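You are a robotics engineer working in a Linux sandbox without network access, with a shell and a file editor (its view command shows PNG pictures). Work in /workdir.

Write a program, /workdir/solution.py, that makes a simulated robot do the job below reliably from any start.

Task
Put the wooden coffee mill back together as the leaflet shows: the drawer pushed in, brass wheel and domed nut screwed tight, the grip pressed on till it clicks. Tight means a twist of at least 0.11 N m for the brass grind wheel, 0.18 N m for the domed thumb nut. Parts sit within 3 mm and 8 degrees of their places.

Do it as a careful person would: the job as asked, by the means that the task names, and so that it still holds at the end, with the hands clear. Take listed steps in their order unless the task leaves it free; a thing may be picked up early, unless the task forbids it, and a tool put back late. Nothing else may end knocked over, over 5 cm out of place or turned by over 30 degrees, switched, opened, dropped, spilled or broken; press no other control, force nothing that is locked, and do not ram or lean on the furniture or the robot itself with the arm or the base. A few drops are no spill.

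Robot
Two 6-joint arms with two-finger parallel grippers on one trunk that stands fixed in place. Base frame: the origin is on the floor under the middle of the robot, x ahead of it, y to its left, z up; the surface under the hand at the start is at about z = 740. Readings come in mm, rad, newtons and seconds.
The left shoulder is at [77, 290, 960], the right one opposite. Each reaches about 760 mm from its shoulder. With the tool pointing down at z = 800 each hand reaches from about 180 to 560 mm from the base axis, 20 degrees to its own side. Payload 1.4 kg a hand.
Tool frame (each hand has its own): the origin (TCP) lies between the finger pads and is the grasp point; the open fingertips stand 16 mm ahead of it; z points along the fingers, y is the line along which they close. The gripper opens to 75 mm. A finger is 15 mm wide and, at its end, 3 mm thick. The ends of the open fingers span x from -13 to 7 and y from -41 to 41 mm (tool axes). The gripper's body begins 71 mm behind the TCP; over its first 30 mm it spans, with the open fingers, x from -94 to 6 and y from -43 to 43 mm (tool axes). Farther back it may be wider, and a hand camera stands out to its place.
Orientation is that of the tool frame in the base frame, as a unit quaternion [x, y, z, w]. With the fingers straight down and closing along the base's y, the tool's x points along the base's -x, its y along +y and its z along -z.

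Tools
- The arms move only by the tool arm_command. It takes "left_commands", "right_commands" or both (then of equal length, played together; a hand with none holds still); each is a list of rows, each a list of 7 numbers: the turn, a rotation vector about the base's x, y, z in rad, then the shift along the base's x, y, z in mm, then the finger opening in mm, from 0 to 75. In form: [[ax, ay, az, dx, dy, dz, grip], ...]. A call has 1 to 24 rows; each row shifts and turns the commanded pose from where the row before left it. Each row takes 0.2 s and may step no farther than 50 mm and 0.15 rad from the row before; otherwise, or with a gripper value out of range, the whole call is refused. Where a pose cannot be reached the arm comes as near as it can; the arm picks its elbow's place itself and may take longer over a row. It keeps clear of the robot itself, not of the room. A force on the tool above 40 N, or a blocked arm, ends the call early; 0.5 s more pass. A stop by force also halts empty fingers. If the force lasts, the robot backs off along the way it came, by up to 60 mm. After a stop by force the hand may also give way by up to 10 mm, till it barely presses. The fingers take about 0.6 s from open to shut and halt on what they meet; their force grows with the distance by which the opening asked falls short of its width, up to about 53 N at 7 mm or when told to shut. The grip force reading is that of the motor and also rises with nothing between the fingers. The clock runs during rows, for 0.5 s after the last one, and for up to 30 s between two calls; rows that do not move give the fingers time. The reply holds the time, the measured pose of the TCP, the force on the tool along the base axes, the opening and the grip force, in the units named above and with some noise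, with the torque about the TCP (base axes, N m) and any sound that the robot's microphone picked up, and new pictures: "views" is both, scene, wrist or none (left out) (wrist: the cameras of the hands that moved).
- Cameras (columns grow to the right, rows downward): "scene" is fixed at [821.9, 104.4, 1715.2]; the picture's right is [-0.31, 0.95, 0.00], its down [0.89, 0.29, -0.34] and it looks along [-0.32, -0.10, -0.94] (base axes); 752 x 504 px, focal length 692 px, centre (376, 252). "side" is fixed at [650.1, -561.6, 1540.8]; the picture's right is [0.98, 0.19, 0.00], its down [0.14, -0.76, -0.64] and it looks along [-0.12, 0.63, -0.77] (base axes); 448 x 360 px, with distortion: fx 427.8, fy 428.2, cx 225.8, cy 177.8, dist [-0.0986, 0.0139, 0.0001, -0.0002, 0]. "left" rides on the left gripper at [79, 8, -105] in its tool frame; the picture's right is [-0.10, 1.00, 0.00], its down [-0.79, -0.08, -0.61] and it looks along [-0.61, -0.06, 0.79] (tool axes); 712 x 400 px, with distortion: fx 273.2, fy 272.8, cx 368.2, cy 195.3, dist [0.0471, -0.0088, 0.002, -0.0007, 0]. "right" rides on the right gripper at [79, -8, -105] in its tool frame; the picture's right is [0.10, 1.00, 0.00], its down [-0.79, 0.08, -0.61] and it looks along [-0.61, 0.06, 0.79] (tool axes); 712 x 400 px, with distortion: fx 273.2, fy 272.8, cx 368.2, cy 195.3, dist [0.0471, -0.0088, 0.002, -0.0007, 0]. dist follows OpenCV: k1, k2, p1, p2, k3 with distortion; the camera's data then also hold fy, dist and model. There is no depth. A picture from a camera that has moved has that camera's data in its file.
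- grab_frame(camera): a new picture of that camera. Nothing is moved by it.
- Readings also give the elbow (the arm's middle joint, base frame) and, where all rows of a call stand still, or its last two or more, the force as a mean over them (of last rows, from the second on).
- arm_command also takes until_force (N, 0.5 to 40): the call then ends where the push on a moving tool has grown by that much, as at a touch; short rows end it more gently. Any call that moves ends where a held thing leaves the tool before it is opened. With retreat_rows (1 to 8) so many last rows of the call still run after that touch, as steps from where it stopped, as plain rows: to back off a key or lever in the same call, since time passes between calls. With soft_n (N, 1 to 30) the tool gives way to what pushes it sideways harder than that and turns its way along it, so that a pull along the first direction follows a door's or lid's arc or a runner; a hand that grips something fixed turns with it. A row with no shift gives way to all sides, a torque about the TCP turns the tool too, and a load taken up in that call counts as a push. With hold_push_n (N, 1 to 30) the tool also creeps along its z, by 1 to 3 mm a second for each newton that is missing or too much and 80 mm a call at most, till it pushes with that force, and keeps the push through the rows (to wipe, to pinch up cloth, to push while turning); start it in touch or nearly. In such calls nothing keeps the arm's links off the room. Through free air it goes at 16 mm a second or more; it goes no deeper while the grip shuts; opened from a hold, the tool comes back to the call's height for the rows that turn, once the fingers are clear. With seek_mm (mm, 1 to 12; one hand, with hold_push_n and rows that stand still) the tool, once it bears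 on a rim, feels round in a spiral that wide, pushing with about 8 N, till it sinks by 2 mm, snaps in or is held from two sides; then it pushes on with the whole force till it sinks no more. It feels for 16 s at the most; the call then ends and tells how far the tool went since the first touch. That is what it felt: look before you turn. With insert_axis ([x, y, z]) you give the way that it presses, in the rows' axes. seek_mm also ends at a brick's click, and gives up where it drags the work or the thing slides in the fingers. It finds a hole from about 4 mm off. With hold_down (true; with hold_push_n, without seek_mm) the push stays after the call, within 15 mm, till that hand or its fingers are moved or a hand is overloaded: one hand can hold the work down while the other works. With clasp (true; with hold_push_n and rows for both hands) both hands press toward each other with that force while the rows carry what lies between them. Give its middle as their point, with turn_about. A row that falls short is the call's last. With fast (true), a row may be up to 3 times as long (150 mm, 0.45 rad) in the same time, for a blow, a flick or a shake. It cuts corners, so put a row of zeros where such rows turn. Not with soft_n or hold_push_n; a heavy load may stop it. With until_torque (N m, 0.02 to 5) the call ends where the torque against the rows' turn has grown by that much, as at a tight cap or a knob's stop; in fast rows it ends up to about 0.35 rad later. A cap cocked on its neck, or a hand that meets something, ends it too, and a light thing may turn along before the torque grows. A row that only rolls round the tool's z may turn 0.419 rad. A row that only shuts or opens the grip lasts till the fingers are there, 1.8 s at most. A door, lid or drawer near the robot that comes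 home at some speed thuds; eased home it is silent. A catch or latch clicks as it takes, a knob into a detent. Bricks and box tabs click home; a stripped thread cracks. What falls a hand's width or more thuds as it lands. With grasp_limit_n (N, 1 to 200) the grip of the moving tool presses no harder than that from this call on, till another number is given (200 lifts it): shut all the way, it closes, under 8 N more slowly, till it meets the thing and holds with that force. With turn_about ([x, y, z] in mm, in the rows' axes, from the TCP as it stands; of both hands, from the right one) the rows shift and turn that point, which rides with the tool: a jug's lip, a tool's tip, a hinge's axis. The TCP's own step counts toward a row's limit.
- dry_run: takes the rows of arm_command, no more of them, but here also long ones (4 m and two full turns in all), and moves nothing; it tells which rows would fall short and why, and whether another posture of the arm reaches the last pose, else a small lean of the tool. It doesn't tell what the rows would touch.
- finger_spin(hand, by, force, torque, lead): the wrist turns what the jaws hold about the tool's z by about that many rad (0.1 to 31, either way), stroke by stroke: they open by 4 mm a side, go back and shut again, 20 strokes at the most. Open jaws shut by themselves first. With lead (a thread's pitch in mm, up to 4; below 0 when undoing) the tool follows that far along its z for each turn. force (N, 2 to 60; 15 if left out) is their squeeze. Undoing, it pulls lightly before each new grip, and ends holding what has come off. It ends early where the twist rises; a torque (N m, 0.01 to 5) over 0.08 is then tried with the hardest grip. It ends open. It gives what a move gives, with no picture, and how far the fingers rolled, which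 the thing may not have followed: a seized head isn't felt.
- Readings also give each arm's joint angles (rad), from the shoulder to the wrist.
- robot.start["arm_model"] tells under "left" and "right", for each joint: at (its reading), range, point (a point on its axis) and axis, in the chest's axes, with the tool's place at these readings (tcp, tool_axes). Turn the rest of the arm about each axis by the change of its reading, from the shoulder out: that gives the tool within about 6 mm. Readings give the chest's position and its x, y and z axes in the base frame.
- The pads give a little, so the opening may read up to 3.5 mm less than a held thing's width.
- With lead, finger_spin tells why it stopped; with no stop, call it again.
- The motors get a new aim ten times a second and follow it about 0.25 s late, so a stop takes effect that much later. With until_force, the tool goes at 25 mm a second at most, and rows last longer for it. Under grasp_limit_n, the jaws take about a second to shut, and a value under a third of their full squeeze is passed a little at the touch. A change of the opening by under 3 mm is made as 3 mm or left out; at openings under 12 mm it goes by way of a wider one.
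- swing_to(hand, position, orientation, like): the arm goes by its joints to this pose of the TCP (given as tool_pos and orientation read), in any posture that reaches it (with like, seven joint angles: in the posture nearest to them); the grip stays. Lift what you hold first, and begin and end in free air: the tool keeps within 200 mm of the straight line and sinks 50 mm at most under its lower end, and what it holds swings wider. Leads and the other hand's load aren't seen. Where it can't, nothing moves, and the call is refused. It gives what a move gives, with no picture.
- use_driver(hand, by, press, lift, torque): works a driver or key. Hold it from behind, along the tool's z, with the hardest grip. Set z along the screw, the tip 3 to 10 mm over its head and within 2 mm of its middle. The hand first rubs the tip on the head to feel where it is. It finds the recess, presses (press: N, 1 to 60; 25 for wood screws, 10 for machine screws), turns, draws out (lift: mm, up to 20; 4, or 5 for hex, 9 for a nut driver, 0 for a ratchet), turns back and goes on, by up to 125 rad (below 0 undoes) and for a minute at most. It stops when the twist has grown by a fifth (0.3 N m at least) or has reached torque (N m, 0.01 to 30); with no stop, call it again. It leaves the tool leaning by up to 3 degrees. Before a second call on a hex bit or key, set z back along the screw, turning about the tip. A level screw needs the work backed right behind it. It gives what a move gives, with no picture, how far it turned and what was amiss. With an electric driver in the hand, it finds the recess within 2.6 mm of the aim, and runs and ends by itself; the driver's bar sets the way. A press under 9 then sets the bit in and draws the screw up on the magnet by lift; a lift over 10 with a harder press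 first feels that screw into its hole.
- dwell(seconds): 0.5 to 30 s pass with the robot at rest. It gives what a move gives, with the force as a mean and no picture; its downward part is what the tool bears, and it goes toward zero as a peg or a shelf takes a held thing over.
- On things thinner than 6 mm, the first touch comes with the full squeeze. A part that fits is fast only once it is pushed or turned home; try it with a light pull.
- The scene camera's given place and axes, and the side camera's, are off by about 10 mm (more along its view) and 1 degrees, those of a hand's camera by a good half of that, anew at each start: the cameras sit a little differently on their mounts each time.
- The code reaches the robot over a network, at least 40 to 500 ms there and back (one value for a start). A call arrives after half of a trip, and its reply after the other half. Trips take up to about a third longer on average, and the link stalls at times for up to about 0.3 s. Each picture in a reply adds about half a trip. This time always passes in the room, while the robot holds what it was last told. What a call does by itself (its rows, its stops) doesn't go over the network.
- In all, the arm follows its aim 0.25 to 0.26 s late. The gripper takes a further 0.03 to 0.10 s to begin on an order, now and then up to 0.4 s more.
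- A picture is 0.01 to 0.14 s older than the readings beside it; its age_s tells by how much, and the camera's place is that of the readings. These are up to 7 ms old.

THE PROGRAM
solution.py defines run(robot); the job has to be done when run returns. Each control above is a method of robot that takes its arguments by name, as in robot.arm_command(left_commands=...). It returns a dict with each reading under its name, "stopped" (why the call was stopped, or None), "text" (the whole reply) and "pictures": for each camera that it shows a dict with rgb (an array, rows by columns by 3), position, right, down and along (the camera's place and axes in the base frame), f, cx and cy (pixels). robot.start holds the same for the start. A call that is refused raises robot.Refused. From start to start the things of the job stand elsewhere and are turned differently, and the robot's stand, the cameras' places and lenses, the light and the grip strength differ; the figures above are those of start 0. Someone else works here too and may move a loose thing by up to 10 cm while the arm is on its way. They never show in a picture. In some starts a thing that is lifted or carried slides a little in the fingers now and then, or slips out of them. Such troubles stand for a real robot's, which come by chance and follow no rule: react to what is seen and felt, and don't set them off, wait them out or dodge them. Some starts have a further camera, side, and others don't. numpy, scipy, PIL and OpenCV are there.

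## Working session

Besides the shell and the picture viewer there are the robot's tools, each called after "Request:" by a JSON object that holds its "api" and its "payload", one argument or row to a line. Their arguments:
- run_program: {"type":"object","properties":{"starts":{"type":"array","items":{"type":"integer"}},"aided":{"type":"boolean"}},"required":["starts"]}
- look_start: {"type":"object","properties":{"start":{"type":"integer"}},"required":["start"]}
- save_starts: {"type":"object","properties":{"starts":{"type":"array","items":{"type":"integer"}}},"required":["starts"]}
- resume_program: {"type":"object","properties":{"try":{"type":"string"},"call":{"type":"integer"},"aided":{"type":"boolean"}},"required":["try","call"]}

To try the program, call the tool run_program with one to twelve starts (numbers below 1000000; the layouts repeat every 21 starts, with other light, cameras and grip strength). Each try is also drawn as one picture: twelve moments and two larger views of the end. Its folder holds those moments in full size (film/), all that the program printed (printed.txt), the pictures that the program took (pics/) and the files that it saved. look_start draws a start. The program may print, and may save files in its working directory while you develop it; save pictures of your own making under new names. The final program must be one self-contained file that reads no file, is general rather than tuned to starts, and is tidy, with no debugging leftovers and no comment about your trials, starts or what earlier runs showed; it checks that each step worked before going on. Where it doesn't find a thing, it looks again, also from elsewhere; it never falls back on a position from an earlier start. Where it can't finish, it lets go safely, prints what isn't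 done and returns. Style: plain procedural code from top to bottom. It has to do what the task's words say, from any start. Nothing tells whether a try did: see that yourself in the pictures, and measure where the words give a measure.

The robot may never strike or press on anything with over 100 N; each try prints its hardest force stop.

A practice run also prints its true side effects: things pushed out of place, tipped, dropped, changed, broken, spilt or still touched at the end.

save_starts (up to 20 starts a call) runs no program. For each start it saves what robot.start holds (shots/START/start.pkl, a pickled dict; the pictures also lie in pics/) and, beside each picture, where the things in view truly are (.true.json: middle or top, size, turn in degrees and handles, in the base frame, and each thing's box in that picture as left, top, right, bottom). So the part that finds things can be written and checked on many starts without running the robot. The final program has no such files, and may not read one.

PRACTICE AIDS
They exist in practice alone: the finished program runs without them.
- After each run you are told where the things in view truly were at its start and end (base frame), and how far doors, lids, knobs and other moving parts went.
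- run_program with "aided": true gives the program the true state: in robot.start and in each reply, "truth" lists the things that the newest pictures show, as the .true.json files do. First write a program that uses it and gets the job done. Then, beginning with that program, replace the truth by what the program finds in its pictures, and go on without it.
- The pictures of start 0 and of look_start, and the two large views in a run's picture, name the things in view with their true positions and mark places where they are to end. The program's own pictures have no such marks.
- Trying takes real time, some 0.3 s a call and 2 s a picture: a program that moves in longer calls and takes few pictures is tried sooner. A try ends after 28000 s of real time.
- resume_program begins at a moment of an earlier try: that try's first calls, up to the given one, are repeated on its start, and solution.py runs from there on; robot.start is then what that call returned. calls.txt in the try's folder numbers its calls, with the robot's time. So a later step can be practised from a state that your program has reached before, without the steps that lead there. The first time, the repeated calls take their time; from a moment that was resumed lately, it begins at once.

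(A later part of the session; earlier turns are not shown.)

Request:
{"api": "run_program", "payload": {
  "starts": [123,107,109,110,111,112,114,115,116,119]
}}

```text
start 123: the program ran to its end; ended at 1765 s after 679 calls; force stops 0; side effects: none; picture: runs/077_start123/film.png
truly, at the start (base frame, mm): table mill box middle [455.0, 8.0, 835.0], turned 84.0 degrees; cone burr middle [606.0, -44.0, 753.0], turned 65.0 degrees; ring burr middle [450.0, -113.0, 750.0], turned 92.0 degrees; white sleeve middle [534.0, -182.0, 751.0], turned 77.0 degrees; green hopper middle [442.0, -228.0, 764.0], turned 79.0 degrees; red lock ring middle [407.0, 204.0, 744.0], turned 111.0 degrees; black crank middle [511.0, 188.0, 751.0], turned 72.0 degrees; grounds tray middle [711.0, -83.0, 759.0], turned 10.0 degrees; brass grind wheel middle [431.0, 126.0, 746.0], turned 59.0 degrees; domed thumb nut middle [705.0, 9.0, 751.0], turned 127.0 degrees; wooden crank grip middle [631.0, 97.0, 759.0], turned 76.0 degrees; leaflet middle [261.0, -620.0, 873.0], turned 90.0 degrees; leaflet middle [261.0, -10.0, 873.0], turned 90.0 degrees; blue clock rim middle [490.0, -415.0, 749.0], turned 90.0 degrees; tide clock case middle [515.0, -620.0, 760.0], turned 90.0 degrees
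truly, at the end (base frame, mm): table mill box middle [455.0, 5.0, 835.0], turned 83.0 degrees; cone burr middle [455.0, 6.0, 838.0], turned 64.0 degrees; ring burr middle [455.0, 6.0, 835.0], turned 75.0 degrees; white sleeve middle [455.0, 6.0, 862.0], turned 111.0 degrees; green hopper middle [455.0, 6.0, 855.0], turned 83.0 degrees; red lock ring middle [454.0, 5.0, 897.0], turned 95.0 degrees; black crank middle [460.0, 43.0, 912.0], turned 81.0 degrees; grounds tray middle [475.0, 2.0, 773.0], turned 83.0 degrees; brass grind wheel middle [455.0, 5.0, 887.0], turned 97.0 degrees; domed thumb nut middle [455.0, 5.0, 928.0], turned 106.0 degrees; wooden crank grip middle [466.0, 82.0, 927.0], turned 70.0 degrees; blue clock rim middle [490.0, -415.0, 749.0], turned 90.0 degrees; leaflet middle [261.0, -620.0, 873.0], turned 90.0 degrees; red clock hand middle [634.0, -393.0, 746.0], turned 160.0 degrees; tide clock case middle [515.0, -620.0, 760.0], turned 90.0 degrees; clock cell middle [644.0, -485.0, 755.0], turned 90.0 degrees
Trying again, as the cone burr is not where it was.
DONE 679

start 107: the program ran to its end; ended at 1477 s after 597 calls; force stops 0; side effects: none; picture: runs/077_start107/film.png
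truly, at the start (base frame, mm): table mill box middle [452.0, -7.0, 835.0], turned 80.0 degrees; cone burr middle [516.0, -126.0, 753.0], turned 66.0 degrees; ring burr middle [414.0, -128.0, 750.0], turned 80.0 degrees; white sleeve middle [632.0, -144.0, 751.0], turned 119.0 degrees; green hopper middle [426.0, -232.0, 764.0], turned 107.0 degrees; red lock ring middle [406.0, 151.0, 744.0], turned 77.0 degrees; black crank middle [574.0, 118.0, 751.0], turned 98.0 degrees; grounds tray middle [717.0, -169.0, 759.0], turned 12.0 degrees; brass grind wheel middle [474.0, 122.0, 746.0], turned 94.0 degrees; domed thumb nut middle [661.0, -20.0, 751.0], turned 79.0 degrees; wooden crank grip middle [496.0, 192.0, 759.0], turned 55.0 degrees; leaflet middle [261.0, -620.0, 873.0], turned 90.0 degrees; leaflet middle [261.0, -10.0, 873.0], turned 90.0 degrees; blue clock rim middle [490.0, -415.0, 749.0], turned 90.0 degrees; tide clock case middle [515.0, -620.0, 760.0], turned 90.0 degrees; clock cell middle [644.0, -485.0, 755.0], turned 90.0 degrees
truly, at the end (base frame, mm): table mill box middle [451.0, -8.0, 835.0], turned 75.0 degrees; cone burr middle [451.0, -8.0, 838.0], turned 81.0 degrees; ring burr middle [451.0, -8.0, 835.0], turned 55.0 degrees; white sleeve middle [451.0, -8.0, 862.0], turned 143.0 degrees; green hopper middle [451.0, -8.0, 855.0], turned 76.0 degrees; red lock ring middle [451.0, -9.0, 897.0], turned 74.0 degrees; black crank middle [461.0, 28.0, 912.0], turned 75.0 degrees; grounds tray middle [471.0, -15.0, 773.0], turned 75.0 degrees; brass grind wheel middle [451.0, -8.0, 887.0], turned 125.0 degrees; domed thumb nut middle [451.0, -8.0, 928.0], turned 100.0 degrees; wooden crank grip middle [471.0, 67.0, 928.0], turned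 40.0 degrees; blue clock rim middle [490.0, -415.0, 749.0], turned 90.0 degrees; leaflet middle [261.0, -620.0, 873.0], turned 90.0 degrees; red clock hand middle [633.0, -393.0, 746.0], turned 160.0 degrees; tide clock case middle [515.0, -620.0, 760.0], turned 90.0 degrees; clock cell middle [644.0, -485.0, 755.0], turned 90.0 degrees
DONE 597

start 109: the program ran to its end; ended at 1709 s after 662 calls; force stops 0; side effects: none; picture: runs/077_start109/film.png
truly, at the start (base frame, mm): table mill box middle [464.0, 9.0, 835.0], turned 95.0 degrees; cone burr middle [641.0, 3.0, 753.0], turned 61.0 degrees; ring burr middle [456.0, -99.0, 750.0], turned 87.0 degrees; white sleeve middle [534.0, -237.0, 751.0], turned 67.0 degrees; green hopper middle [452.0, -217.0, 764.0], turned 91.0 degrees; red lock ring middle [482.0, 209.0, 744.0], turned 79.0 degrees; black crank middle [538.0, 175.0, 751.0], turned 91.0 degrees; grounds tray middle [707.0, -144.0, 759.0], turned 22.0 degrees; brass grind wheel middle [452.0, 121.0, 746.0], turned 123.0 degrees; domed thumb nut middle [607.0, 90.0, 751.0], turned 126.0 degrees; wooden crank grip middle [724.0, 163.0, 759.0], turned 91.0 degrees; leaflet middle [267.0, -3.0, 873.0], turned 90.0 degrees; deck board middle [380.0, 730.0, 747.0], turned 180.0 degrees; blue clock rim middle [490.0, -415.0, 749.0], turned 90.0 degrees; deck board middle [380.0, 820.0, 747.0], turned 180.0 degrees
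truly, at the end (base frame, mm): table mill box middle [463.0, 6.0, 835.0], turned 94.0 degrees; cone burr middle [463.0, 6.0, 838.0], turned 52.0 degrees; ring burr middle [464.0, 6.0, 835.0], turned 70.0 degrees; white sleeve middle [463.0, 6.0, 862.0], turned 119.0 degrees; green hopper middle [464.0, 6.0, 855.0], turned 93.0 degrees; red lock ring middle [463.0, 5.0, 897.0], turned 61.0 degrees; black crank middle [460.0, 43.0, 912.0], turned 94.0 degrees; grounds tray middle [483.0, 6.0, 773.0], turned 94.0 degrees; brass grind wheel middle [463.0, 6.0, 887.0], turned 165.0 degrees; domed thumb nut middle [463.0, 6.0, 928.0], turned 85.0 degrees; wooden crank grip middle [457.0, 83.0, 927.0], turned 74.0 degrees; blue clock rim middle [490.0, -415.0, 749.0], turned 90.0 degrees; leaflet middle [261.0, -620.0, 873.0], turned 90.0 degrees; red clock hand middle [633.0, -393.0, 746.0], turned 160.0 degrees; tide clock case middle [515.0, -620.0, 760.0], turned 90.0 degrees; clock cell middle [644.0, -485.0, 755.0], turned 90.0 degrees
DONE 662

start 110: the program ran to its end; ended at 1601 s after 609 calls; force stops 0; side effects: none; picture: runs/077_start110/film.png
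truly, at the start (base frame, mm): table mill box middle [484.0, -11.0, 835.0], turned 79.0 degrees; cone burr middle [610.0, -86.0, 753.0], turned 124.0 degrees; ring burr middle [456.0, -158.0, 750.0], turned 98.0 degrees; white sleeve middle [576.0, -138.0, 751.0], turned 95.0 degrees; green hopper middle [455.0, -261.0, 764.0], turned 76.0 degrees; red lock ring middle [553.0, 112.0, 744.0], turned 104.0 degrees; black crank middle [487.0, 161.0, 751.0], turned 94.0 degrees; grounds tray middle [650.0, -213.0, 759.0], turned -17.0 degrees; brass grind wheel middle [420.0, 111.0, 746.0], turned 88.0 degrees; domed thumb nut middle [566.0, 163.0, 751.0], turned 64.0 degrees; wooden crank grip middle [543.0, 216.0, 759.0], turned 121.0 degrees; leaflet middle [275.0, 5.0, 873.0], turned 93.0 degrees; deck board middle [380.0, 730.0, 747.0], turned 180.0 degrees; blue clock rim middle [490.0, -415.0, 749.0], turned 90.0 degrees
truly, at the end (base frame, mm): table mill box middle [482.0, 17.0, 835.0], turned 71.0 degrees; cone burr middle [482.0, 17.0, 838.0], turned 147.0 degrees; ring burr middle [482.0, 17.0, 835.0], turned 110.0 degrees; white sleeve middle [482.0, 17.0, 862.0], turned 110.0 degrees; green hopper middle [482.0, 17.0, 855.0], turned 70.0 degrees; red lock ring middle [482.0, 16.0, 897.0], turned 96.0 degrees; black crank middle [495.0, 52.0, 912.0], turned 69.0 degrees; grounds tray middle [501.0, 10.0, 773.0], turned 72.0 degrees; brass grind wheel middle [482.0, 17.0, 887.0], turned 149.0 degrees; domed thumb nut middle [482.0, 17.0, 928.0], turned 19.0 degrees; wooden crank grip middle [510.0, 89.0, 928.0], turned 108.0 degrees; blue clock rim middle [490.0, -415.0, 749.0], turned 90.0 degrees; leaflet middle [261.0, -620.0, 873.0], turned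 90.0 degrees; red clock hand middle [633.0, -393.0, 746.0], turned 160.0 degrees; tide clock case middle [515.0, -620.0, 760.0], turned 90.0 degrees; clock cell middle [644.0, -485.0, 755.0], turned 90.0 degrees
DONE 609

start 111: the program ran to its end; ended at 1803 s after 717 calls; force stops 0; side effects: none; picture: runs/077_start111/film.png
truly, at the start (base frame, mm): table mill box middle [461.0, -7.0, 835.0], turned 98.0 degrees; cone burr middle [646.0, -55.0, 753.0], turned 68.0 degrees; ring burr middle [422.0, -164.0, 750.0], turned 85.0 degrees; white sleeve middle [519.0, -127.0, 751.0], turned 76.0 degrees; green hopper middle [454.0, -255.0, 764.0], turned 80.0 degrees; red lock ring middle [439.0, 229.0, 744.0], turned 94.0 degrees; black crank middle [550.0, 141.0, 751.0], turned 56.0 degrees; grounds tray middle [647.0, -232.0, 759.0], turned 39.0 degrees; brass grind wheel middle [453.0, 137.0, 746.0], turned 73.0 degrees; domed thumb nut middle [603.0, 62.0, 751.0], turned 64.0 degrees; wooden crank grip middle [627.0, 218.0, 759.0], turned 115.0 degrees; leaflet middle [275.0, -13.0, 873.0], turned 89.0 degrees; blue clock rim middle [490.0, -415.0, 749.0], turned 90.0 degrees
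truly, at the end (base frame, mm): table mill box middle [459.0, -9.0, 835.0], turned 97.0 degrees; cone burr middle [460.0, -9.0, 838.0], turned 66.0 degrees; ring burr middle [460.0, -9.0, 835.0], turned 126.0 degrees; white sleeve middle [460.0, -9.0, 862.0], turned 94.0 degrees; green hopper middle [460.0, -10.0, 855.0], turned 98.0 degrees; red lock ring middle [459.0, -10.0, 897.0], turned 87.0 degrees; black crank middle [454.0, 29.0, 912.0], turned 97.0 degrees; grounds tray middle [480.0, -7.0, 773.0], turned 97.0 degrees; brass grind wheel middle [459.0, -9.0, 887.0], turned 105.0 degrees; domed thumb nut middle [459.0, -9.0, 928.0], turned 55.0 degrees; wooden crank grip middle [449.0, 68.0, 928.0], turned 93.0 degrees; blue clock rim middle [490.0, -415.0, 749.0], turned 90.0 degrees; leaflet middle [261.0, -620.0, 873.0], turned 90.0 degrees; red clock hand middle [633.0, -393.0, 746.0], turned 160.0 degrees; tide clock case middle [515.0, -620.0, 760.0], turned 90.0 degrees; clock cell middle [644.0, -485.0, 755.0], turned 90.0 degrees
   [239] STOP stopped in row 6 (right hand): the held thing left the tool; the commanded pose is now the measured one
Trying again, as the ring burr slipped out of the fingers.
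DONE 717

start 112: the program ran to its end; ended at 1845 s after 700 calls; force stops 0; side effects: none; picture: runs/077_start112/film.png
truly, at the start (base frame, mm): table mill box middle [471.0, -4.0, 835.0], turned 103.0 degrees; cone burr middle [550.0, -126.0, 753.0], turned 72.0 degrees; ring burr middle [470.0, -129.0, 750.0], turned 121.0 degrees; white sleeve middle [584.0, -198.0, 751.0], turned 61.0 degrees; green hopper middle [434.0, -252.0, 764.0], turned 94.0 degrees; red lock ring middle [405.0, 160.0, 744.0], turned 79.0 degrees; black crank middle [510.0, 205.0, 751.0], turned 122.0 degrees; grounds tray middle [688.0, -62.0, 759.0], turned 10.0 degrees; brass grind wheel middle [410.0, 109.0, 746.0], turned 76.0 degrees; domed thumb nut middle [622.0, 50.0, 751.0], turned 111.0 degrees; wooden crank grip middle [517.0, 122.0, 759.0], turned 70.0 degrees; leaflet middle [261.0, -620.0, 873.0], turned 90.0 degrees; leaflet middle [269.0, 3.0, 873.0], turned 91.0 degrees; blue clock rim middle [490.0, -415.0, 749.0], turned 90.0 degrees; tide clock case middle [515.0, -620.0, 760.0], turned 90.0 degrees; clock cell middle [644.0, -485.0, 755.0], turned 90.0 degrees
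truly, at the end (base frame, mm): table mill box middle [470.0, -5.0, 835.0], turned 101.0 degrees; cone burr middle [470.0, -5.0, 838.0], turned 101.0 degrees; ring burr middle [470.0, -5.0, 835.0], turned 116.0 degrees; white sleeve middle [470.0, -5.0, 862.0], turned 106.0 degrees; green hopper middle [469.0, -5.0, 855.0], turned 101.0 degrees; red lock ring middle [470.0, -5.0, 897.0], turned 69.0 degrees; black crank middle [462.0, 33.0, 912.0], turned 101.0 degrees; grounds tray middle [490.0, 0.0, 773.0], turned 101.0 degrees; brass grind wheel middle [470.0, -5.0, 887.0], turned 131.0 degrees; domed thumb nut middle [470.0, -5.0, 928.0], turned 120.0 degrees; wooden crank grip middle [454.0, 72.0, 928.0], turned 76.0 degrees; blue clock rim middle [490.0, -415.0, 749.0], turned 90.0 degrees; leaflet middle [261.0, -620.0, 873.0], turned 90.0 degrees; red clock hand middle [633.0, -393.0, 746.0], turned 160.0 degrees; tide clock case middle [515.0, -620.0, 760.0], turned 90.0 degrees; clock cell middle [644.0, -485.0, 755.0], turned 90.0 degrees
   [277] STOP stopped in row 7 (right hand): the held thing left the tool; the commanded pose is now the measured one
Trying again, as the hopper slipped out of the fingers.
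   [452] STOP stopped in row 6 (left hand): the held thing left the tool; the commanded pose is now the measured one
Trying again, as the lock ring slipped out of the fingers.
DONE 700

start 114: the simulator could not run this start; take another

start 115: the program ran to its end; ended at 1611 s after 640 calls; force stops 0; side effects: none; picture: runs/077_start115/film.png
truly, at the start (base frame, mm): table mill box middle [529.0, -2.0, 835.0], turned 101.0 degrees; cone burr middle [493.0, -127.0, 753.0], turned 94.0 degrees; ring burr middle [435.0, -148.0, 750.0], turned 78.0 degrees; white sleeve middle [557.0, -231.0, 751.0], turned 117.0 degrees; green hopper middle [444.0, -238.0, 764.0], turned 93.0 degrees; red lock ring middle [449.0, 195.0, 744.0], turned 72.0 degrees; black crank middle [531.0, 158.0, 751.0], turned 63.0 degrees; grounds tray middle [714.0, -161.0, 759.0], turned -15.0 degrees; brass grind wheel middle [426.0, 119.0, 746.0], turned 105.0 degrees; domed thumb nut middle [642.0, 97.0, 751.0], turned 60.0 degrees; wooden crank grip middle [513.0, 285.0, 759.0], turned 72.0 degrees; leaflet middle [286.0, -4.0, 873.0], turned 90.0 degrees; blue clock rim middle [490.0, -415.0, 749.0], turned 90.0 degrees
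truly, at the end (base frame, mm): table mill box middle [528.0, -3.0, 835.0], turned 98.0 degrees; cone burr middle [528.0, -3.0, 838.0], turned 149.0 degrees; ring burr middle [529.0, -2.0, 835.0], turned 121.0 degrees; white sleeve middle [528.0, -3.0, 862.0], turned 119.0 degrees; green hopper middle [528.0, -2.0, 855.0], turned 98.0 degrees; red lock ring middle [528.0, -3.0, 897.0], turned 51.0 degrees; black crank middle [523.0, 35.0, 912.0], turned 97.0 degrees; grounds tray middle [548.0, 0.0, 773.0], turned 98.0 degrees; brass grind wheel middle [528.0, -3.0, 887.0], turned 162.0 degrees; domed thumb nut middle [528.0, -3.0, 928.0], turned 51.0 degrees; wooden crank grip middle [518.0, 74.0, 928.0], turned 45.0 degrees; blue clock rim middle [490.0, -415.0, 749.0], turned 90.0 degrees; leaflet middle [261.0, -620.0, 873.0], turned 90.0 degrees; red clock hand middle [633.0, -393.0, 746.0], turned 160.0 degrees; clock cell middle [644.0, -485.0, 755.0], turned 90.0 degrees; tide clock case middle [515.0, -620.0, 760.0], turned 90.0 degrees
DONE 640

start 116: the program ran to its end; ended at 1677 s after 633 calls; force stops 0; side effects: none; picture: runs/077_start116/film.png
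truly, at the start (base frame, mm): table mill box middle [465.0, -23.0, 835.0], turned 92.0 degrees; cone burr middle [505.0, -138.0, 753.0], turned 68.0 degrees; ring burr middle [427.0, -175.0, 750.0], turned 81.0 degrees; white sleeve middle [517.0, -215.0, 751.0], turned 93.0 degrees; green hopper middle [449.0, -265.0, 764.0], turned 90.0 degrees; red lock ring middle [477.0, 229.0, 744.0], turned 105.0 degrees; black crank middle [570.0, 153.0, 751.0], turned 89.0 degrees; grounds tray middle [638.0, -147.0, 759.0], turned 14.0 degrees; brass grind wheel middle [442.0, 122.0, 746.0], turned 120.0 degrees; domed thumb nut middle [571.0, 30.0, 751.0], turned 83.0 degrees; wooden crank grip middle [722.0, 130.0, 759.0], turned 101.0 degrees; leaflet middle [261.0, -620.0, 873.0], turned 90.0 degrees; blue clock rim middle [490.0, -415.0, 749.0], turned 90.0 degrees; deck board middle [380.0, 730.0, 747.0], turned 180.0 degrees; tide clock case middle [515.0, -620.0, 760.0], turned 90.0 degrees
truly, at the end (base frame, mm): table mill box middle [479.0, -33.0, 835.0], turned 76.0 degrees; cone burr middle [479.0, -33.0, 838.0], turned 64.0 degrees; ring burr middle [479.0, -33.0, 835.0], turned 27.0 degrees; white sleeve middle [479.0, -33.0, 862.0], turned 123.0 degrees; green hopper middle [479.0, -33.0, 855.0], turned 76.0 degrees; red lock ring middle [478.0, -33.0, 897.0], turned 71.0 degrees; black crank middle [490.0, 3.0, 912.0], turned 72.0 degrees; grounds tray middle [498.0, -39.0, 773.0], turned 76.0 degrees; brass grind wheel middle [479.0, -33.0, 887.0], turned 157.0 degrees; domed thumb nut middle [479.0, -33.0, 928.0], turned 131.0 degrees; wooden crank grip middle [502.0, 41.0, 927.0], turned 87.0 degrees; blue clock rim middle [490.0, -415.0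, 749.0], turned 90.0 degrees; leaflet middle [261.0, -620.0, 873.0], turned 90.0 degrees; red clock hand middle [633.0, -393.0, 746.0], turned 160.0 degrees; tide clock case middle [515.0, -620.0, 760.0], turned 90.0 degrees; clock cell middle [644.0, -485.0, 755.0], turned 90.0 degrees
Trying again, as the sleeve is not where it was.
DONE 633

start 119: the program ran to its end; ended at 1817 s after 728 calls; force stops 0; side effects: none; picture: runs/077_start119/film.png
truly, at the start (base frame, mm): table mill box middle [446.0, -6.0, 835.0], turned 83.0 degrees; cone burr middle [639.0, -38.0, 753.0], turned 118.0 degrees; ring burr middle [451.0, -120.0, 750.0], turned 76.0 degrees; white sleeve middle [533.0, -230.0, 751.0], turned 100.0 degrees; green hopper middle [430.0, -224.0, 764.0], turned 71.0 degrees; red lock ring middle [415.0, 237.0, 744.0], turned 113.0 degrees; black crank middle [508.0, 143.0, 751.0], turned 122.0 degrees; grounds tray middle [616.0, -181.0, 759.0], turned -12.0 degrees; brass grind wheel middle [434.0, 129.0, 746.0], turned 116.0 degrees; domed thumb nut middle [562.0, 1.0, 751.0], turned 104.0 degrees; wooden crank grip middle [750.0, 128.0, 759.0], turned 120.0 degrees; leaflet middle [261.0, -10.0, 873.0], turned 90.0 degrees; leaflet middle [261.0, -620.0, 873.0], turned 90.0 degrees; blue clock rim middle [490.0, -415.0, 749.0], turned 90.0 degrees; tide clock case middle [515.0, -620.0, 760.0], turned 90.0 degrees
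truly, at the end (base frame, mm): table mill box middle [445.0, -5.0, 835.0], turned 80.0 degrees; cone burr middle [445.0, -5.0, 838.0], turned 159.0 degrees; ring burr middle [446.0, -5.0, 835.0], turned 61.0 degrees; white sleeve middle [446.0, -5.0, 862.0], turned 112.0 degrees; green hopper middle [446.0, -4.0, 855.0], turned 81.0 degrees; red lock ring middle [445.0, -5.0, 897.0], turned 79.0 degrees; black crank middle [452.0, 33.0, 912.0], turned 79.0 degrees; grounds tray middle [465.0, -9.0, 773.0], turned 80.0 degrees; brass grind wheel middle [445.0, -5.0, 887.0], turned 129.0 degrees; domed thumb nut middle [445.0, -5.0, 928.0], turned 139.0 degrees; wooden crank grip middle [459.0, 72.0, 927.0], turned 106.0 degrees; blue clock rim middle [490.0, -415.0, 749.0], turned 90.0 degrees; leaflet middle [261.0, -620.0, 873.0], turned 90.0 degrees; red clock hand middle [633.0, -393.0, 746.0], turned 160.0 degrees; tide clock case middle [515.0, -620.0, 760.0], turned 90.0 degrees; clock cell middle [644.0, -485.0, 755.0], turned 90.0 degrees
   [279] STOP stopped in row 7 (right hand): the held thing left the tool; the commanded pose is now the measured one
Trying again, as the hopper slipped out of the fingers.
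Trying again, as the brass wheel is not where it was.
   [380] STOP stopped in row 6 (left hand): the held thing left the tool; the commanded pose is now the measured one
Trying again, as the brass wheel slipped out of the fingers.
DONE 728
```

```bash
cd /workdir/dev; rm -rf p_bak77; cp -r p p_bak77; grep -nE "drag|take|put_down|Trying|CK" ../runs/077_start123/log.txt | head -60
```

```text
49:[81] CK cal call 81 t 189.6 cpu 52
73:[102] take drawer right hd 11 p 52 [ 722.2 -108.6  740. ] lean 0 cpu 64
106:[163] CK drawer call 163 t 378.4 cpu 70
118:[166] take cone burr right hd 30 p 46 [613.8 -46.2 740. ] lean 0 cpu 71
121:[168] PRINT Trying again, as the cone burr is not where it was.
175:[195] take cone burr right hd 40 p 46 [ 636.6 -103.5  740.1] lean 0 cpu 152
192:[230] CK cone_burr call 230 t 546.6 cpu 154
203:[236] take ring burr right hd 55 p 43 [ 457.1 -115.4  740. ] lean 0 cpu 155
219:[269] CK ring_burr call 269 t 618.2 cpu 157
229:[274] take sleeve right hd 0 p 40 [ 541.4 -184.1  740. ] lean 0 cpu 157
249:[306] CK sleeve call 306 t 697.3 cpu 160
258:[312] take hopper right hd 64 p 40 [ 448.4 -230.8  740. ] lean 0 cpu 160
280:[355] CK hopper call 355 t 788.0 cpu 165
288:[360] take brass wheel left hd -40 p 40 [437.7 124.1 740. ] lean 0 cpu 165
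317:[453] CK brass_wheel call 453 t 1130.7 cpu 170
324:[457] take lock ring left hd -15 p 40 [414.3 201.9 740. ] lean 0 cpu 170
341:[485] CK lock_ring call 485 t 1187.2 cpu 174
347:[490] take crank left hd -43 p 40 [506.6 150.5 740. ] lean 0 cpu 174
366:[520] CK crank call 520 t 1255.7 cpu 180
373:[525] drag domed nut left hd 42 p 22 jaw -55 [713.5   7.2] by [-37.3  14.3  -0. ] cpu 190
378:[536] dragged domed nut [684.9  18.2] 
379:[536] take domed nut left hd -40 p 52 [684.9  18.2 738.9] lean 0 cpu 191
412:[636] CK domed_nut call 636 t 1681.9 cpu 199
416:[640] take grip left hd -20 p 40 [638.1  94.9 740. ] lean 0 cpu 200
437:[676] CK grip call 676 t 1759.4 cpu 204
```

View /workdir/runs/077_start123/film.png

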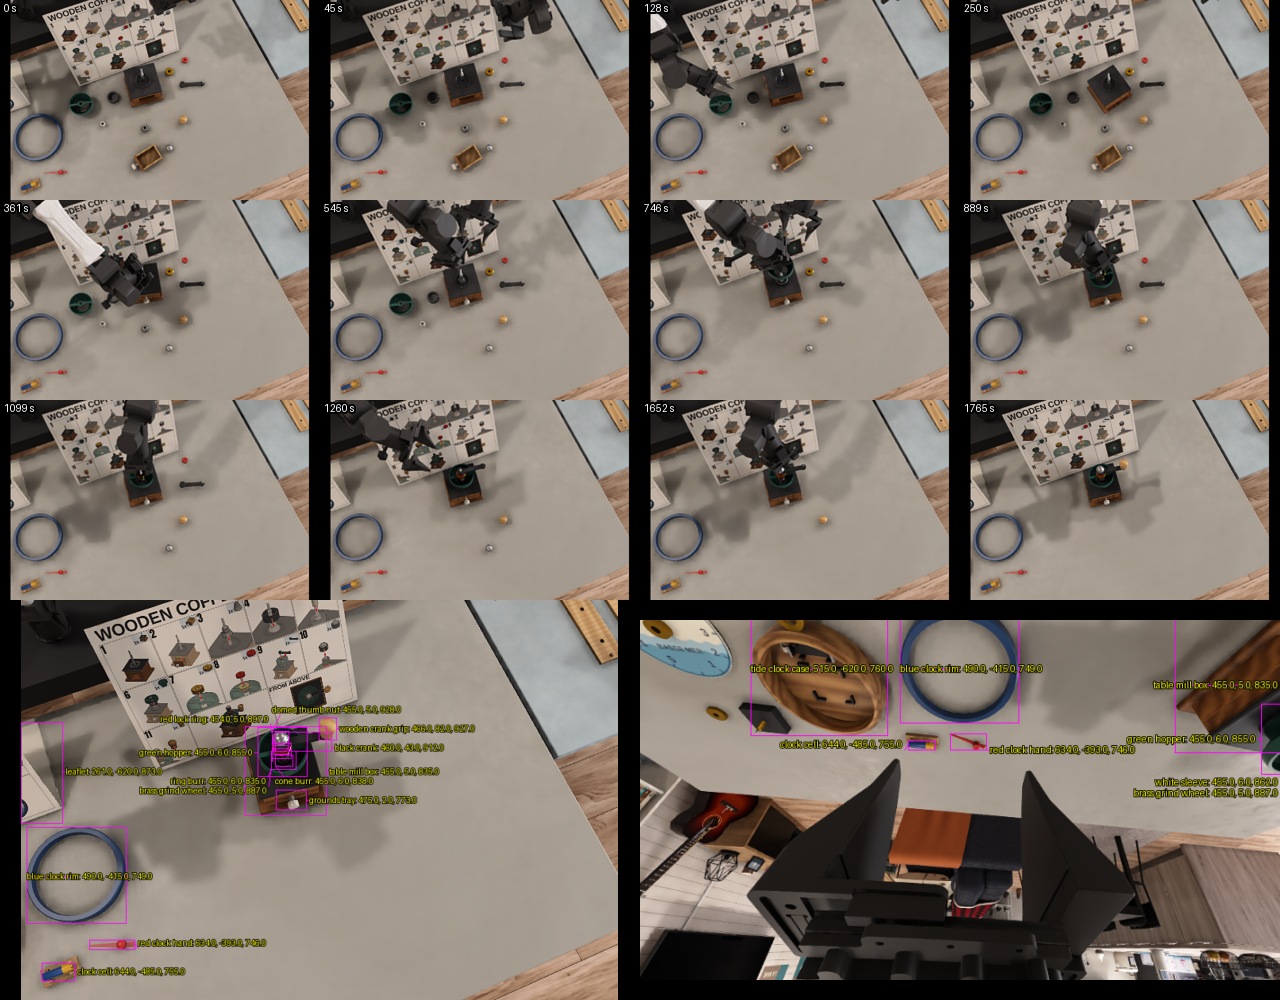

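Request:
{"api": "run_program", "payload": {
  "starts": [120,122,135,105,106,108,113,118,124,125]
}}

```text
start 120: the program ran to its end; ended at 1792 s after 705 calls; force stops 0; side effects: none; picture: runs/078_start120/film.png
truly, at the start (base frame, mm): table mill box middle [465.0, -2.0, 835.0], turned 105.0 degrees; cone burr middle [542.0, -165.0, 753.0], turned 119.0 degrees; ring burr middle [423.0, -125.0, 750.0], turned 100.0 degrees; white sleeve middle [563.0, -219.0, 751.0], turned 114.0 degrees; green hopper middle [450.0, -230.0, 764.0], turned 110.0 degrees; red lock ring middle [550.0, 218.0, 744.0], turned 88.0 degrees; black crank middle [573.0, 107.0, 751.0], turned 85.0 degrees; grounds tray middle [633.0, -86.0, 759.0], turned 12.0 degrees; brass grind wheel middle [428.0, 121.0, 746.0], turned 81.0 degrees; domed thumb nut middle [693.0, 26.0, 751.0], turned 108.0 degrees; wooden crank grip middle [491.0, 234.0, 759.0], turned 123.0 degrees; leaflet middle [261.0, -10.0, 873.0], turned 90.0 degrees; leaflet middle [261.0, -620.0, 873.0], turned 90.0 degrees; blue clock rim middle [490.0, -415.0, 749.0], turned 90.0 degrees; tide clock case middle [515.0, -620.0, 760.0], turned 90.0 degrees
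truly, at the end (base frame, mm): table mill box middle [464.0, 2.0, 835.0], turned 104.0 degrees; cone burr middle [464.0, 2.0, 838.0], turned 148.0 degrees; ring burr middle [464.0, 1.0, 835.0], turned 84.0 degrees; white sleeve middle [464.0, 2.0, 862.0], turned 122.0 degrees; green hopper middle [464.0, 2.0, 855.0], turned 104.0 degrees; red lock ring middle [464.0, 1.0, 897.0], turned 60.0 degrees; black crank middle [455.0, 39.0, 912.0], turned 102.0 degrees; grounds tray middle [484.0, 6.0, 773.0], turned 104.0 degrees; brass grind wheel middle [464.0, 2.0, 887.0], turned 124.0 degrees; domed thumb nut middle [464.0, 2.0, 928.0], turned 112.0 degrees; wooden crank grip middle [447.0, 78.0, 928.0], turned 103.0 degrees; blue clock rim middle [490.0, -415.0, 749.0], turned 90.0 degrees; leaflet middle [261.0, -620.0, 873.0], turned 90.0 degrees; red clock hand middle [633.0, -393.0, 746.0], turned 160.0 degrees; tide clock case middle [515.0, -620.0, 760.0], turned 90.0 degrees; clock cell middle [644.0, -485.0, 755.0], turned 90.0 degrees
   [453] STOP stopped in row 7 (left hand): the held thing left the tool; the commanded pose is now the measured one
Trying again, as the crank slipped out of the fingers.
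   [489] STOP stopped in row 7 (left hand): the held thing left the tool; the commanded pose is now the measured one
Trying again, as the crank slipped out of the fingers.
DONE 705

start 122: the program ran to its end; ended at 1625 s after 646 calls; force stops 0; side effects: none; picture: runs/078_start122/film.png
truly, at the start (base frame, mm): table mill box middle [445.0, -1.0, 835.0], turned 85.0 degrees; cone burr middle [510.0, -146.0, 753.0], turned 91.0 degrees; ring burr middle [428.0, -135.0, 750.0], turned 108.0 degrees; white sleeve middle [589.0, -147.0, 751.0], turned 84.0 degrees; green hopper middle [461.0, -255.0, 764.0], turned 116.0 degrees; red lock ring middle [468.0, 218.0, 744.0], turned 57.0 degrees; black crank middle [545.0, 155.0, 751.0], turned 104.0 degrees; grounds tray middle [688.0, -206.0, 759.0], turned 32.0 degrees; brass grind wheel middle [444.0, 112.0, 746.0], turned 104.0 degrees; domed thumb nut middle [636.0, 82.0, 751.0], turned 122.0 degrees; wooden crank grip middle [497.0, 271.0, 759.0], turned 86.0 degrees; leaflet middle [262.0, 14.0, 873.0], turned 90.0 degrees; leaflet middle [261.0, -620.0, 873.0], turned 90.0 degrees; blue clock rim middle [490.0, -415.0, 749.0], turned 90.0 degrees; tide clock case middle [515.0, -620.0, 760.0], turned 90.0 degrees; clock cell middle [644.0, -485.0, 755.0], turned 90.0 degrees
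truly, at the end (base frame, mm): table mill box middle [444.0, 1.0, 835.0], turned 73.0 degrees; cone burr middle [444.0, 2.0, 838.0], turned 105.0 degrees; ring burr middle [444.0, 2.0, 835.0], turned 107.0 degrees; white sleeve middle [444.0, 2.0, 862.0], turned 107.0 degrees; green hopper middle [444.0, 2.0, 855.0], turned -107.0 degrees; red lock ring middle [444.0, 1.0, 897.0], turned 32.0 degrees; black crank middle [457.0, 37.0, 912.0], turned 69.0 degrees; grounds tray middle [464.0, -6.0, 773.0], turned 73.0 degrees; brass grind wheel middle [444.0, 1.0, 887.0], turned 153.0 degrees; domed thumb nut middle [444.0, 1.0, 928.0], turned 130.0 degrees; wooden crank grip middle [471.0, 74.0, 927.0], turned 64.0 degrees; blue clock rim middle [490.0, -415.0, 749.0], turned 90.0 degrees; leaflet middle [261.0, -620.0, 873.0], turned 90.0 degrees; tide clock case middle [515.0, -620.0, 760.0], turned 90.0 degrees; red clock hand middle [633.0, -393.0, 746.0], turned 160.0 degrees; clock cell middle [644.0, -485.0, 755.0], turned 90.0 degrees
DONE 646

start 135: the program ran to its end; ended at 1740 s after 642 calls; force stops 0; side effects: none; picture: runs/078_start135/film.png
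truly, at the start (base frame, mm): table mill box middle [483.0, -19.0, 835.0], turned 82.0 degrees; cone burr middle [612.0, -36.0, 753.0], turned 112.0 degrees; ring burr middle [439.0, -134.0, 750.0], turned 74.0 degrees; white sleeve middle [565.0, -184.0, 751.0], turned 92.0 degrees; green hopper middle [471.0, -228.0, 764.0], turned 83.0 degrees; red lock ring middle [440.0, 207.0, 744.0], turned 82.0 degrees; black crank middle [504.0, 142.0, 751.0], turned 98.0 degrees; grounds tray middle [644.0, -218.0, 759.0], turned 28.0 degrees; brass grind wheel middle [426.0, 112.0, 746.0], turned 100.0 degrees; domed thumb nut middle [693.0, 45.0, 751.0], turned 114.0 degrees; wooden crank grip middle [567.0, 108.0, 759.0], turned 73.0 degrees; leaflet middle [277.0, -26.0, 873.0], turned 86.0 degrees; leaflet middle [261.0, -620.0, 873.0], turned 90.0 degrees; blue clock rim middle [490.0, -415.0, 749.0], turned 90.0 degrees; tide clock case middle [515.0, -620.0, 760.0], turned 90.0 degrees
truly, at the end (base frame, mm): table mill box middle [471.0, -35.0, 835.0], turned 68.0 degrees; cone burr middle [472.0, -35.0, 838.0], turned 102.0 degrees; ring burr middle [472.0, -35.0, 835.0], turned 94.0 degrees; white sleeve middle [471.0, -35.0, 862.0], turned 132.0 degrees; green hopper middle [472.0, -35.0, 855.0], turned 69.0 degrees; red lock ring middle [471.0, -36.0, 897.0], turned 58.0 degrees; black crank middle [484.0, 1.0, 912.0], turned 70.0 degrees; grounds tray middle [490.0, -43.0, 773.0], turned 69.0 degrees; brass grind wheel middle [471.0, -35.0, 887.0], turned 140.0 degrees; domed thumb nut middle [471.0, -35.0, 928.0], turned 110.0 degrees; wooden crank grip middle [498.0, 38.0, 928.0], turned 62.0 degrees; blue clock rim middle [490.0, -415.0, 749.0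], turned 90.0 degrees; leaflet middle [261.0, -620.0, 873.0], turned 90.0 degrees; red clock hand middle [633.0, -393.0, 746.0], turned 160.0 degrees; tide clock case middle [515.0, -620.0, 760.0], turned 90.0 degrees; clock cell middle [644.0, -485.0, 755.0], turned 90.0 degrees
   [184] STOP stopped in row 7 (right hand): the held thing left the tool; the commanded pose is now the measured one
Trying again, as the ring burr slipped out of the fingers.
DONE 642

start 105: the program ran to its end; ended at 1578 s after 610 calls; force stops 0; side effects: none; picture: runs/078_start105/film.png
truly, at the start (base frame, mm): table mill box middle [503.0, -16.0, 835.0], turned 102.0 degrees; cone burr middle [523.0, -135.0, 753.0], turned 94.0 degrees; ring burr middle [442.0, -133.0, 750.0], turned 84.0 degrees; white sleeve middle [674.0, -105.0, 751.0], turned 97.0 degrees; green hopper middle [447.0, -230.0, 764.0], turned 93.0 degrees; red lock ring middle [395.0, 284.0, 744.0], turned 73.0 degrees; black crank middle [516.0, 160.0, 751.0], turned 61.0 degrees; grounds tray middle [744.0, -86.0, 759.0], turned -12.0 degrees; brass grind wheel middle [427.0, 97.0, 746.0], turned 78.0 degrees; domed thumb nut middle [619.0, -1.0, 751.0], turned 74.0 degrees; wooden crank grip middle [489.0, 257.0, 759.0], turned 98.0 degrees; leaflet middle [271.0, 70.0, 873.0], turned 78.0 degrees; blue clock rim middle [490.0, -415.0, 749.0], turned 90.0 degrees; leaflet middle [261.0, -620.0, 873.0], turned 90.0 degrees; red clock hand middle [634.0, -393.0, 746.0], turned 160.0 degrees
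truly, at the end (base frame, mm): table mill box middle [486.0, -19.0, 835.0], turned 103.0 degrees; cone burr middle [486.0, -19.0, 838.0], turned 109.0 degrees; ring burr middle [486.0, -19.0, 835.0], turned 102.0 degrees; white sleeve middle [486.0, -18.0, 862.0], turned 107.0 degrees; green hopper middle [486.0, -18.0, 855.0], turned 104.0 degrees; red lock ring middle [486.0, -20.0, 897.0], turned 105.0 degrees; black crank middle [477.0, 18.0, 912.0], turned 103.0 degrees; grounds tray middle [507.0, -15.0, 773.0], turned 103.0 degrees; brass grind wheel middle [486.0, -19.0, 887.0], turned 159.0 degrees; domed thumb nut middle [486.0, -19.0, 928.0], turned 69.0 degrees; wooden crank grip middle [469.0, 57.0, 928.0], turned 80.0 degrees; blue clock rim middle [490.0, -415.0, 749.0], turned 90.0 degrees; leaflet middle [261.0, -620.0, 873.0], turned 90.0 degrees; red clock hand middle [634.0, -393.0, 746.0], turned 160.0 degrees; tide clock case middle [515.0, -620.0, 760.0], turned 90.0 degrees; clock cell middle [644.0, -485.0, 755.0], turned 90.0 degrees
DONE 610

start 106: the program ran to its end; ended at 1677 s after 642 calls; force stops 0; side effects: none; picture: runs/078_start106/film.png
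truly, at the start (base frame, mm): table mill box middle [524.0, -15.0, 835.0], turned 87.0 degrees; cone burr middle [518.0, -150.0, 753.0], turned 118.0 degrees; ring burr middle [438.0, -157.0, 750.0], turned 74.0 degrees; white sleeve middle [528.0, -219.0, 751.0], turned 88.0 degrees; green hopper middle [437.0, -252.0, 764.0], turned 90.0 degrees; red lock ring middle [446.0, 145.0, 744.0], turned 80.0 degrees; black crank middle [547.0, 153.0, 751.0], turned 66.0 degrees; grounds tray middle [655.0, -159.0, 759.0], turned 21.0 degrees; brass grind wheel middle [458.0, 93.0, 746.0], turned 105.0 degrees; domed thumb nut middle [679.0, 117.0, 751.0], turned 68.0 degrees; wooden crank grip middle [734.0, 121.0, 759.0], turned 99.0 degrees; leaflet middle [269.0, 2.0, 873.0], turned 88.0 degrees; leaflet middle [261.0, -620.0, 873.0], turned 90.0 degrees; blue clock rim middle [490.0, -415.0, 749.0], turned 90.0 degrees; tide clock case middle [515.0, -620.0, 760.0], turned 90.0 degrees
truly, at the end (base frame, mm): table mill box middle [524.0, -13.0, 835.0], turned 85.0 degrees; cone burr middle [524.0, -13.0, 838.0], turned 140.0 degrees; ring burr middle [525.0, -12.0, 835.0], turned 104.0 degrees; white sleeve middle [524.0, -12.0, 862.0], turned 129.0 degrees; green hopper middle [525.0, -13.0, 855.0], turned 85.0 degrees; red lock ring middle [524.0, -13.0, 897.0], turned 77.0 degrees; black crank middle [530.0, 25.0, 912.0], turned 81.0 degrees; grounds tray middle [545.0, -14.0, 773.0], turned 85.0 degrees; brass grind wheel middle [524.0, -13.0, 887.0], turned 161.0 degrees; domed thumb nut middle [524.0, -13.0, 928.0], turned 60.0 degrees; wooden crank grip middle [536.0, 64.0, 928.0], turned 93.0 degrees; blue clock rim middle [490.0, -415.0, 749.0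], turned 90.0 degrees; leaflet middle [261.0, -620.0, 873.0], turned 90.0 degrees; red clock hand middle [633.0, -393.0, 746.0], turned 160.0 degrees; tide clock case middle [515.0, -620.0, 760.0], turned 90.0 degrees; clock cell middle [644.0, -485.0, 755.0], turned 90.0 degrees
DONE 642

start 108: the program ran to its end; ended at 1774 s after 662 calls; force stops 0; side effects: none; picture: runs/078_start108/film.png
truly, at the start (base frame, mm): table mill box middle [500.0, -14.0, 835.0], turned 84.0 degrees; cone burr middle [608.0, -64.0, 753.0], turned 64.0 degrees; ring burr middle [473.0, -151.0, 750.0], turned 81.0 degrees; white sleeve middle [514.0, -216.0, 751.0], turned 65.0 degrees; green hopper middle [440.0, -246.0, 764.0], turned 99.0 degrees; red lock ring middle [519.0, 233.0, 744.0], turned 82.0 degrees; black crank middle [564.0, 133.0, 751.0], turned 102.0 degrees; grounds tray middle [743.0, -79.0, 759.0], turned 8.0 degrees; brass grind wheel middle [404.0, 91.0, 746.0], turned 96.0 degrees; domed thumb nut middle [624.0, 44.0, 751.0], turned 70.0 degrees; wooden crank grip middle [502.0, 105.0, 759.0], turned 50.0 degrees; leaflet middle [261.0, -620.0, 873.0], turned 90.0 degrees; blue clock rim middle [490.0, -415.0, 749.0], turned 90.0 degrees; tide clock case middle [515.0, -620.0, 760.0], turned 90.0 degrees; deck board middle [380.0, 730.0, 747.0], turned 180.0 degrees
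truly, at the end (base frame, mm): table mill box middle [497.0, -14.0, 835.0], turned 82.0 degrees; cone burr middle [497.0, -14.0, 838.0], turned 31.0 degrees; ring burr middle [497.0, -14.0, 835.0], turned 68.0 degrees; white sleeve middle [497.0, -14.0, 862.0], turned 76.0 degrees; green hopper middle [497.0, -13.0, 855.0], turned 82.0 degrees; red lock ring middle [497.0, -14.0, 897.0], turned 52.0 degrees; black crank middle [503.0, 24.0, 912.0], turned 80.0 degrees; grounds tray middle [517.0, -17.0, 773.0], turned 82.0 degrees; brass grind wheel middle [497.0, -14.0, 887.0], turned 162.0 degrees; domed thumb nut middle [497.0, -14.0, 928.0], turned 78.0 degrees; wooden crank grip middle [510.0, 63.0, 928.0], turned 62.0 degrees; blue clock rim middle [490.0, -415.0, 749.0], turned 90.0 degrees; leaflet middle [261.0, -620.0, 873.0], turned 90.0 degrees; red clock hand middle [633.0, -393.0, 746.0], turned 160.0 degrees; tide clock case middle [515.0, -620.0, 760.0], turned 90.0 degrees; clock cell middle [644.0, -485.0, 755.0], turned 90.0 degrees
Trying again, as the fingers do not get to the cone burr that way.
DONE 662

start 113: the simulator could not run this start; take another

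start 118: the program ran to its end; ended at 1653 s after 629 calls; force stops 0; side effects: none; picture: runs/078_start118/film.png
truly, at the start (base frame, mm): table mill box middle [451.0, 3.0, 835.0], turned 79.0 degrees; cone burr middle [550.0, -119.0, 753.0], turned 114.0 degrees; ring burr middle [462.0, -121.0, 750.0], turned 72.0 degrees; white sleeve middle [508.0, -208.0, 751.0], turned 72.0 degrees; green hopper middle [418.0, -241.0, 764.0], turned 86.0 degrees; red lock ring middle [482.0, 211.0, 744.0], turned 112.0 degrees; black crank middle [527.0, 186.0, 751.0], turned 90.0 degrees; grounds tray middle [751.0, -80.0, 759.0], turned 13.0 degrees; brass grind wheel middle [400.0, 143.0, 746.0], turned 83.0 degrees; domed thumb nut middle [633.0, 20.0, 751.0], turned 63.0 degrees; wooden crank grip middle [723.0, 72.0, 759.0], turned 104.0 degrees; leaflet middle [261.0, -620.0, 873.0], turned 90.0 degrees; leaflet middle [261.0, -10.0, 873.0], turned 90.0 degrees; blue clock rim middle [490.0, -415.0, 749.0], turned 90.0 degrees; tide clock case middle [515.0, -620.0, 760.0], turned 90.0 degrees; clock cell middle [644.0, -485.0, 755.0], turned 90.0 degrees
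truly, at the end (base frame, mm): table mill box middle [451.0, 3.0, 835.0], turned 78.0 degrees; cone burr middle [451.0, 3.0, 838.0], turned 152.0 degrees; ring burr middle [451.0, 3.0, 835.0], turned 16.0 degrees; white sleeve middle [451.0, 3.0, 862.0], turned 107.0 degrees; green hopper middle [451.0, 4.0, 855.0], turned 81.0 degrees; red lock ring middle [451.0, 2.0, 897.0], turned 89.0 degrees; black crank middle [457.0, 41.0, 912.0], turned 80.0 degrees; grounds tray middle [471.0, -2.0, 773.0], turned 78.0 degrees; brass grind wheel middle [451.0, 3.0, 887.0], turned 122.0 degrees; domed thumb nut middle [451.0, 3.0, 928.0], turned 87.0 degrees; wooden crank grip middle [464.0, 80.0, 927.0], turned 104.0 degrees; blue clock rim middle [490.0, -415.0, 749.0], turned 90.0 degrees; leaflet middle [261.0, -620.0, 873.0], turned 90.0 degrees; tide clock case middle [515.0, -620.0, 760.0], turned 90.0 degrees; red clock hand middle [633.0, -393.0, 746.0], turned 160.0 degrees; clock cell middle [644.0, -485.0, 755.0], turned 90.0 degrees
Trying again, as the brass wheel is not where it was.
DONE 629

start 124: the program ran to its end; ended at 1702 s after 645 calls; force stops 0; side effects: none; picture: runs/078_start124/film.png
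truly, at the start (base frame, mm): table mill box middle [462.0, 5.0, 835.0], turned 97.0 degrees; cone burr middle [571.0, -46.0, 753.0], turned 65.0 degrees; ring burr middle [457.0, -118.0, 750.0], turned 116.0 degrees; white sleeve middle [540.0, -137.0, 751.0], turned 93.0 degrees; green hopper middle [435.0, -239.0, 764.0], turned 55.0 degrees; red lock ring middle [462.0, 193.0, 744.0], turned 74.0 degrees; black crank middle [528.0, 184.0, 751.0], turned 97.0 degrees; grounds tray middle [631.0, -182.0, 759.0], turned -27.0 degrees; brass grind wheel middle [436.0, 123.0, 746.0], turned 94.0 degrees; domed thumb nut middle [623.0, 84.0, 751.0], turned 114.0 degrees; wooden crank grip middle [546.0, 285.0, 759.0], turned 55.0 degrees; leaflet middle [261.0, -620.0, 873.0], turned 90.0 degrees; blue clock rim middle [490.0, -415.0, 749.0], turned 90.0 degrees; tide clock case middle [515.0, -620.0, 760.0], turned 90.0 degrees; deck board middle [380.0, 730.0, 747.0], turned 180.0 degrees; clock cell middle [644.0, -485.0, 755.0], turned 90.0 degrees
truly, at the end (base frame, mm): table mill box middle [465.0, 0.0, 835.0], turned 96.0 degrees; cone burr middle [465.0, 1.0, 838.0], turned 138.0 degrees; ring burr middle [466.0, 0.0, 835.0], turned 102.0 degrees; white sleeve middle [466.0, 1.0, 862.0], turned 117.0 degrees; green hopper middle [466.0, 1.0, 855.0], turned 96.0 degrees; red lock ring middle [465.0, 0.0, 897.0], turned 57.0 degrees; black crank middle [461.0, 38.0, 912.0], turned 96.0 degrees; grounds tray middle [486.0, 1.0, 773.0], turned 96.0 degrees; brass grind wheel middle [465.0, 0.0, 887.0], turned 135.0 degrees; domed thumb nut middle [465.0, 0.0, 928.0], turned 78.0 degrees; wooden crank grip middle [457.0, 77.0, 927.0], turned 25.0 degrees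; blue clock rim middle [490.0, -415.0, 749.0], turned 90.0 degrees; leaflet middle [261.0, -620.0, 873.0], turned 90.0 degrees; tide clock case middle [515.0, -620.0, 760.0], turned 90.0 degrees; red clock hand middle [633.0, -393.0, 746.0], turned 160.0 degrees; clock cell middle [644.0, -485.0, 755.0], turned 90.0 degrees
DONE 645

start 125: the program ran to its end; ended at 1759 s after 618 calls; force stops 0; side effects: none; picture: runs/078_start125/film.png
truly, at the start (base frame, mm): table mill box middle [446.0, 5.0, 835.0], turned 81.0 degrees; cone burr middle [489.0, -102.0, 753.0], turned 102.0 degrees; ring burr middle [431.0, -118.0, 750.0], turned 87.0 degrees; white sleeve middle [533.0, -261.0, 751.0], turned 113.0 degrees; green hopper middle [454.0, -231.0, 764.0], turned 108.0 degrees; red lock ring middle [473.0, 234.0, 744.0], turned 97.0 degrees; black crank middle [551.0, 169.0, 751.0], turned 96.0 degrees; grounds tray middle [726.0, -54.0, 759.0], turned -33.0 degrees; brass grind wheel middle [442.0, 125.0, 746.0], turned 112.0 degrees; domed thumb nut middle [683.0, 113.0, 751.0], turned 66.0 degrees; wooden crank grip middle [677.0, 215.0, 759.0], turned 89.0 degrees; leaflet middle [261.0, -620.0, 873.0], turned 90.0 degrees; leaflet middle [261.0, -10.0, 873.0], turned 90.0 degrees; blue clock rim middle [490.0, -415.0, 749.0], turned 90.0 degrees; tide clock case middle [515.0, -620.0, 760.0], turned 90.0 degrees; clock cell middle [644.0, -485.0, 755.0], turned 90.0 degrees
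truly, at the end (base frame, mm): table mill box middle [443.0, 4.0, 835.0], turned 74.0 degrees; cone burr middle [444.0, 4.0, 838.0], turned 101.0 degrees; ring burr middle [443.0, 4.0, 835.0], turned 67.0 degrees; white sleeve middle [443.0, 5.0, 862.0], turned 168.0 degrees; green hopper middle [443.0, 4.0, 855.0], turned -105.0 degrees; red lock ring middle [443.0, 4.0, 897.0], turned 86.0 degrees; black crank middle [454.0, 41.0, 912.0], turned 73.0 degrees; grounds tray middle [463.0, -2.0, 773.0], turned 75.0 degrees; brass grind wheel middle [443.0, 4.0, 887.0], turned 152.0 degrees; domed thumb nut middle [443.0, 4.0, 928.0], turned 51.0 degrees; wooden crank grip middle [465.0, 79.0, 928.0], turned 64.0 degrees; blue clock rim middle [490.0, -415.0, 749.0], turned 90.0 degrees; leaflet middle [261.0, -620.0, 873.0], turned 90.0 degrees; tide clock case middle [515.0, -620.0, 760.0], turned 90.0 degrees; red clock hand middle [633.0, -393.0, 746.0], turned 160.0 degrees; clock cell middle [644.0, -485.0, 755.0], turned 90.0 degrees
DONE 618
```

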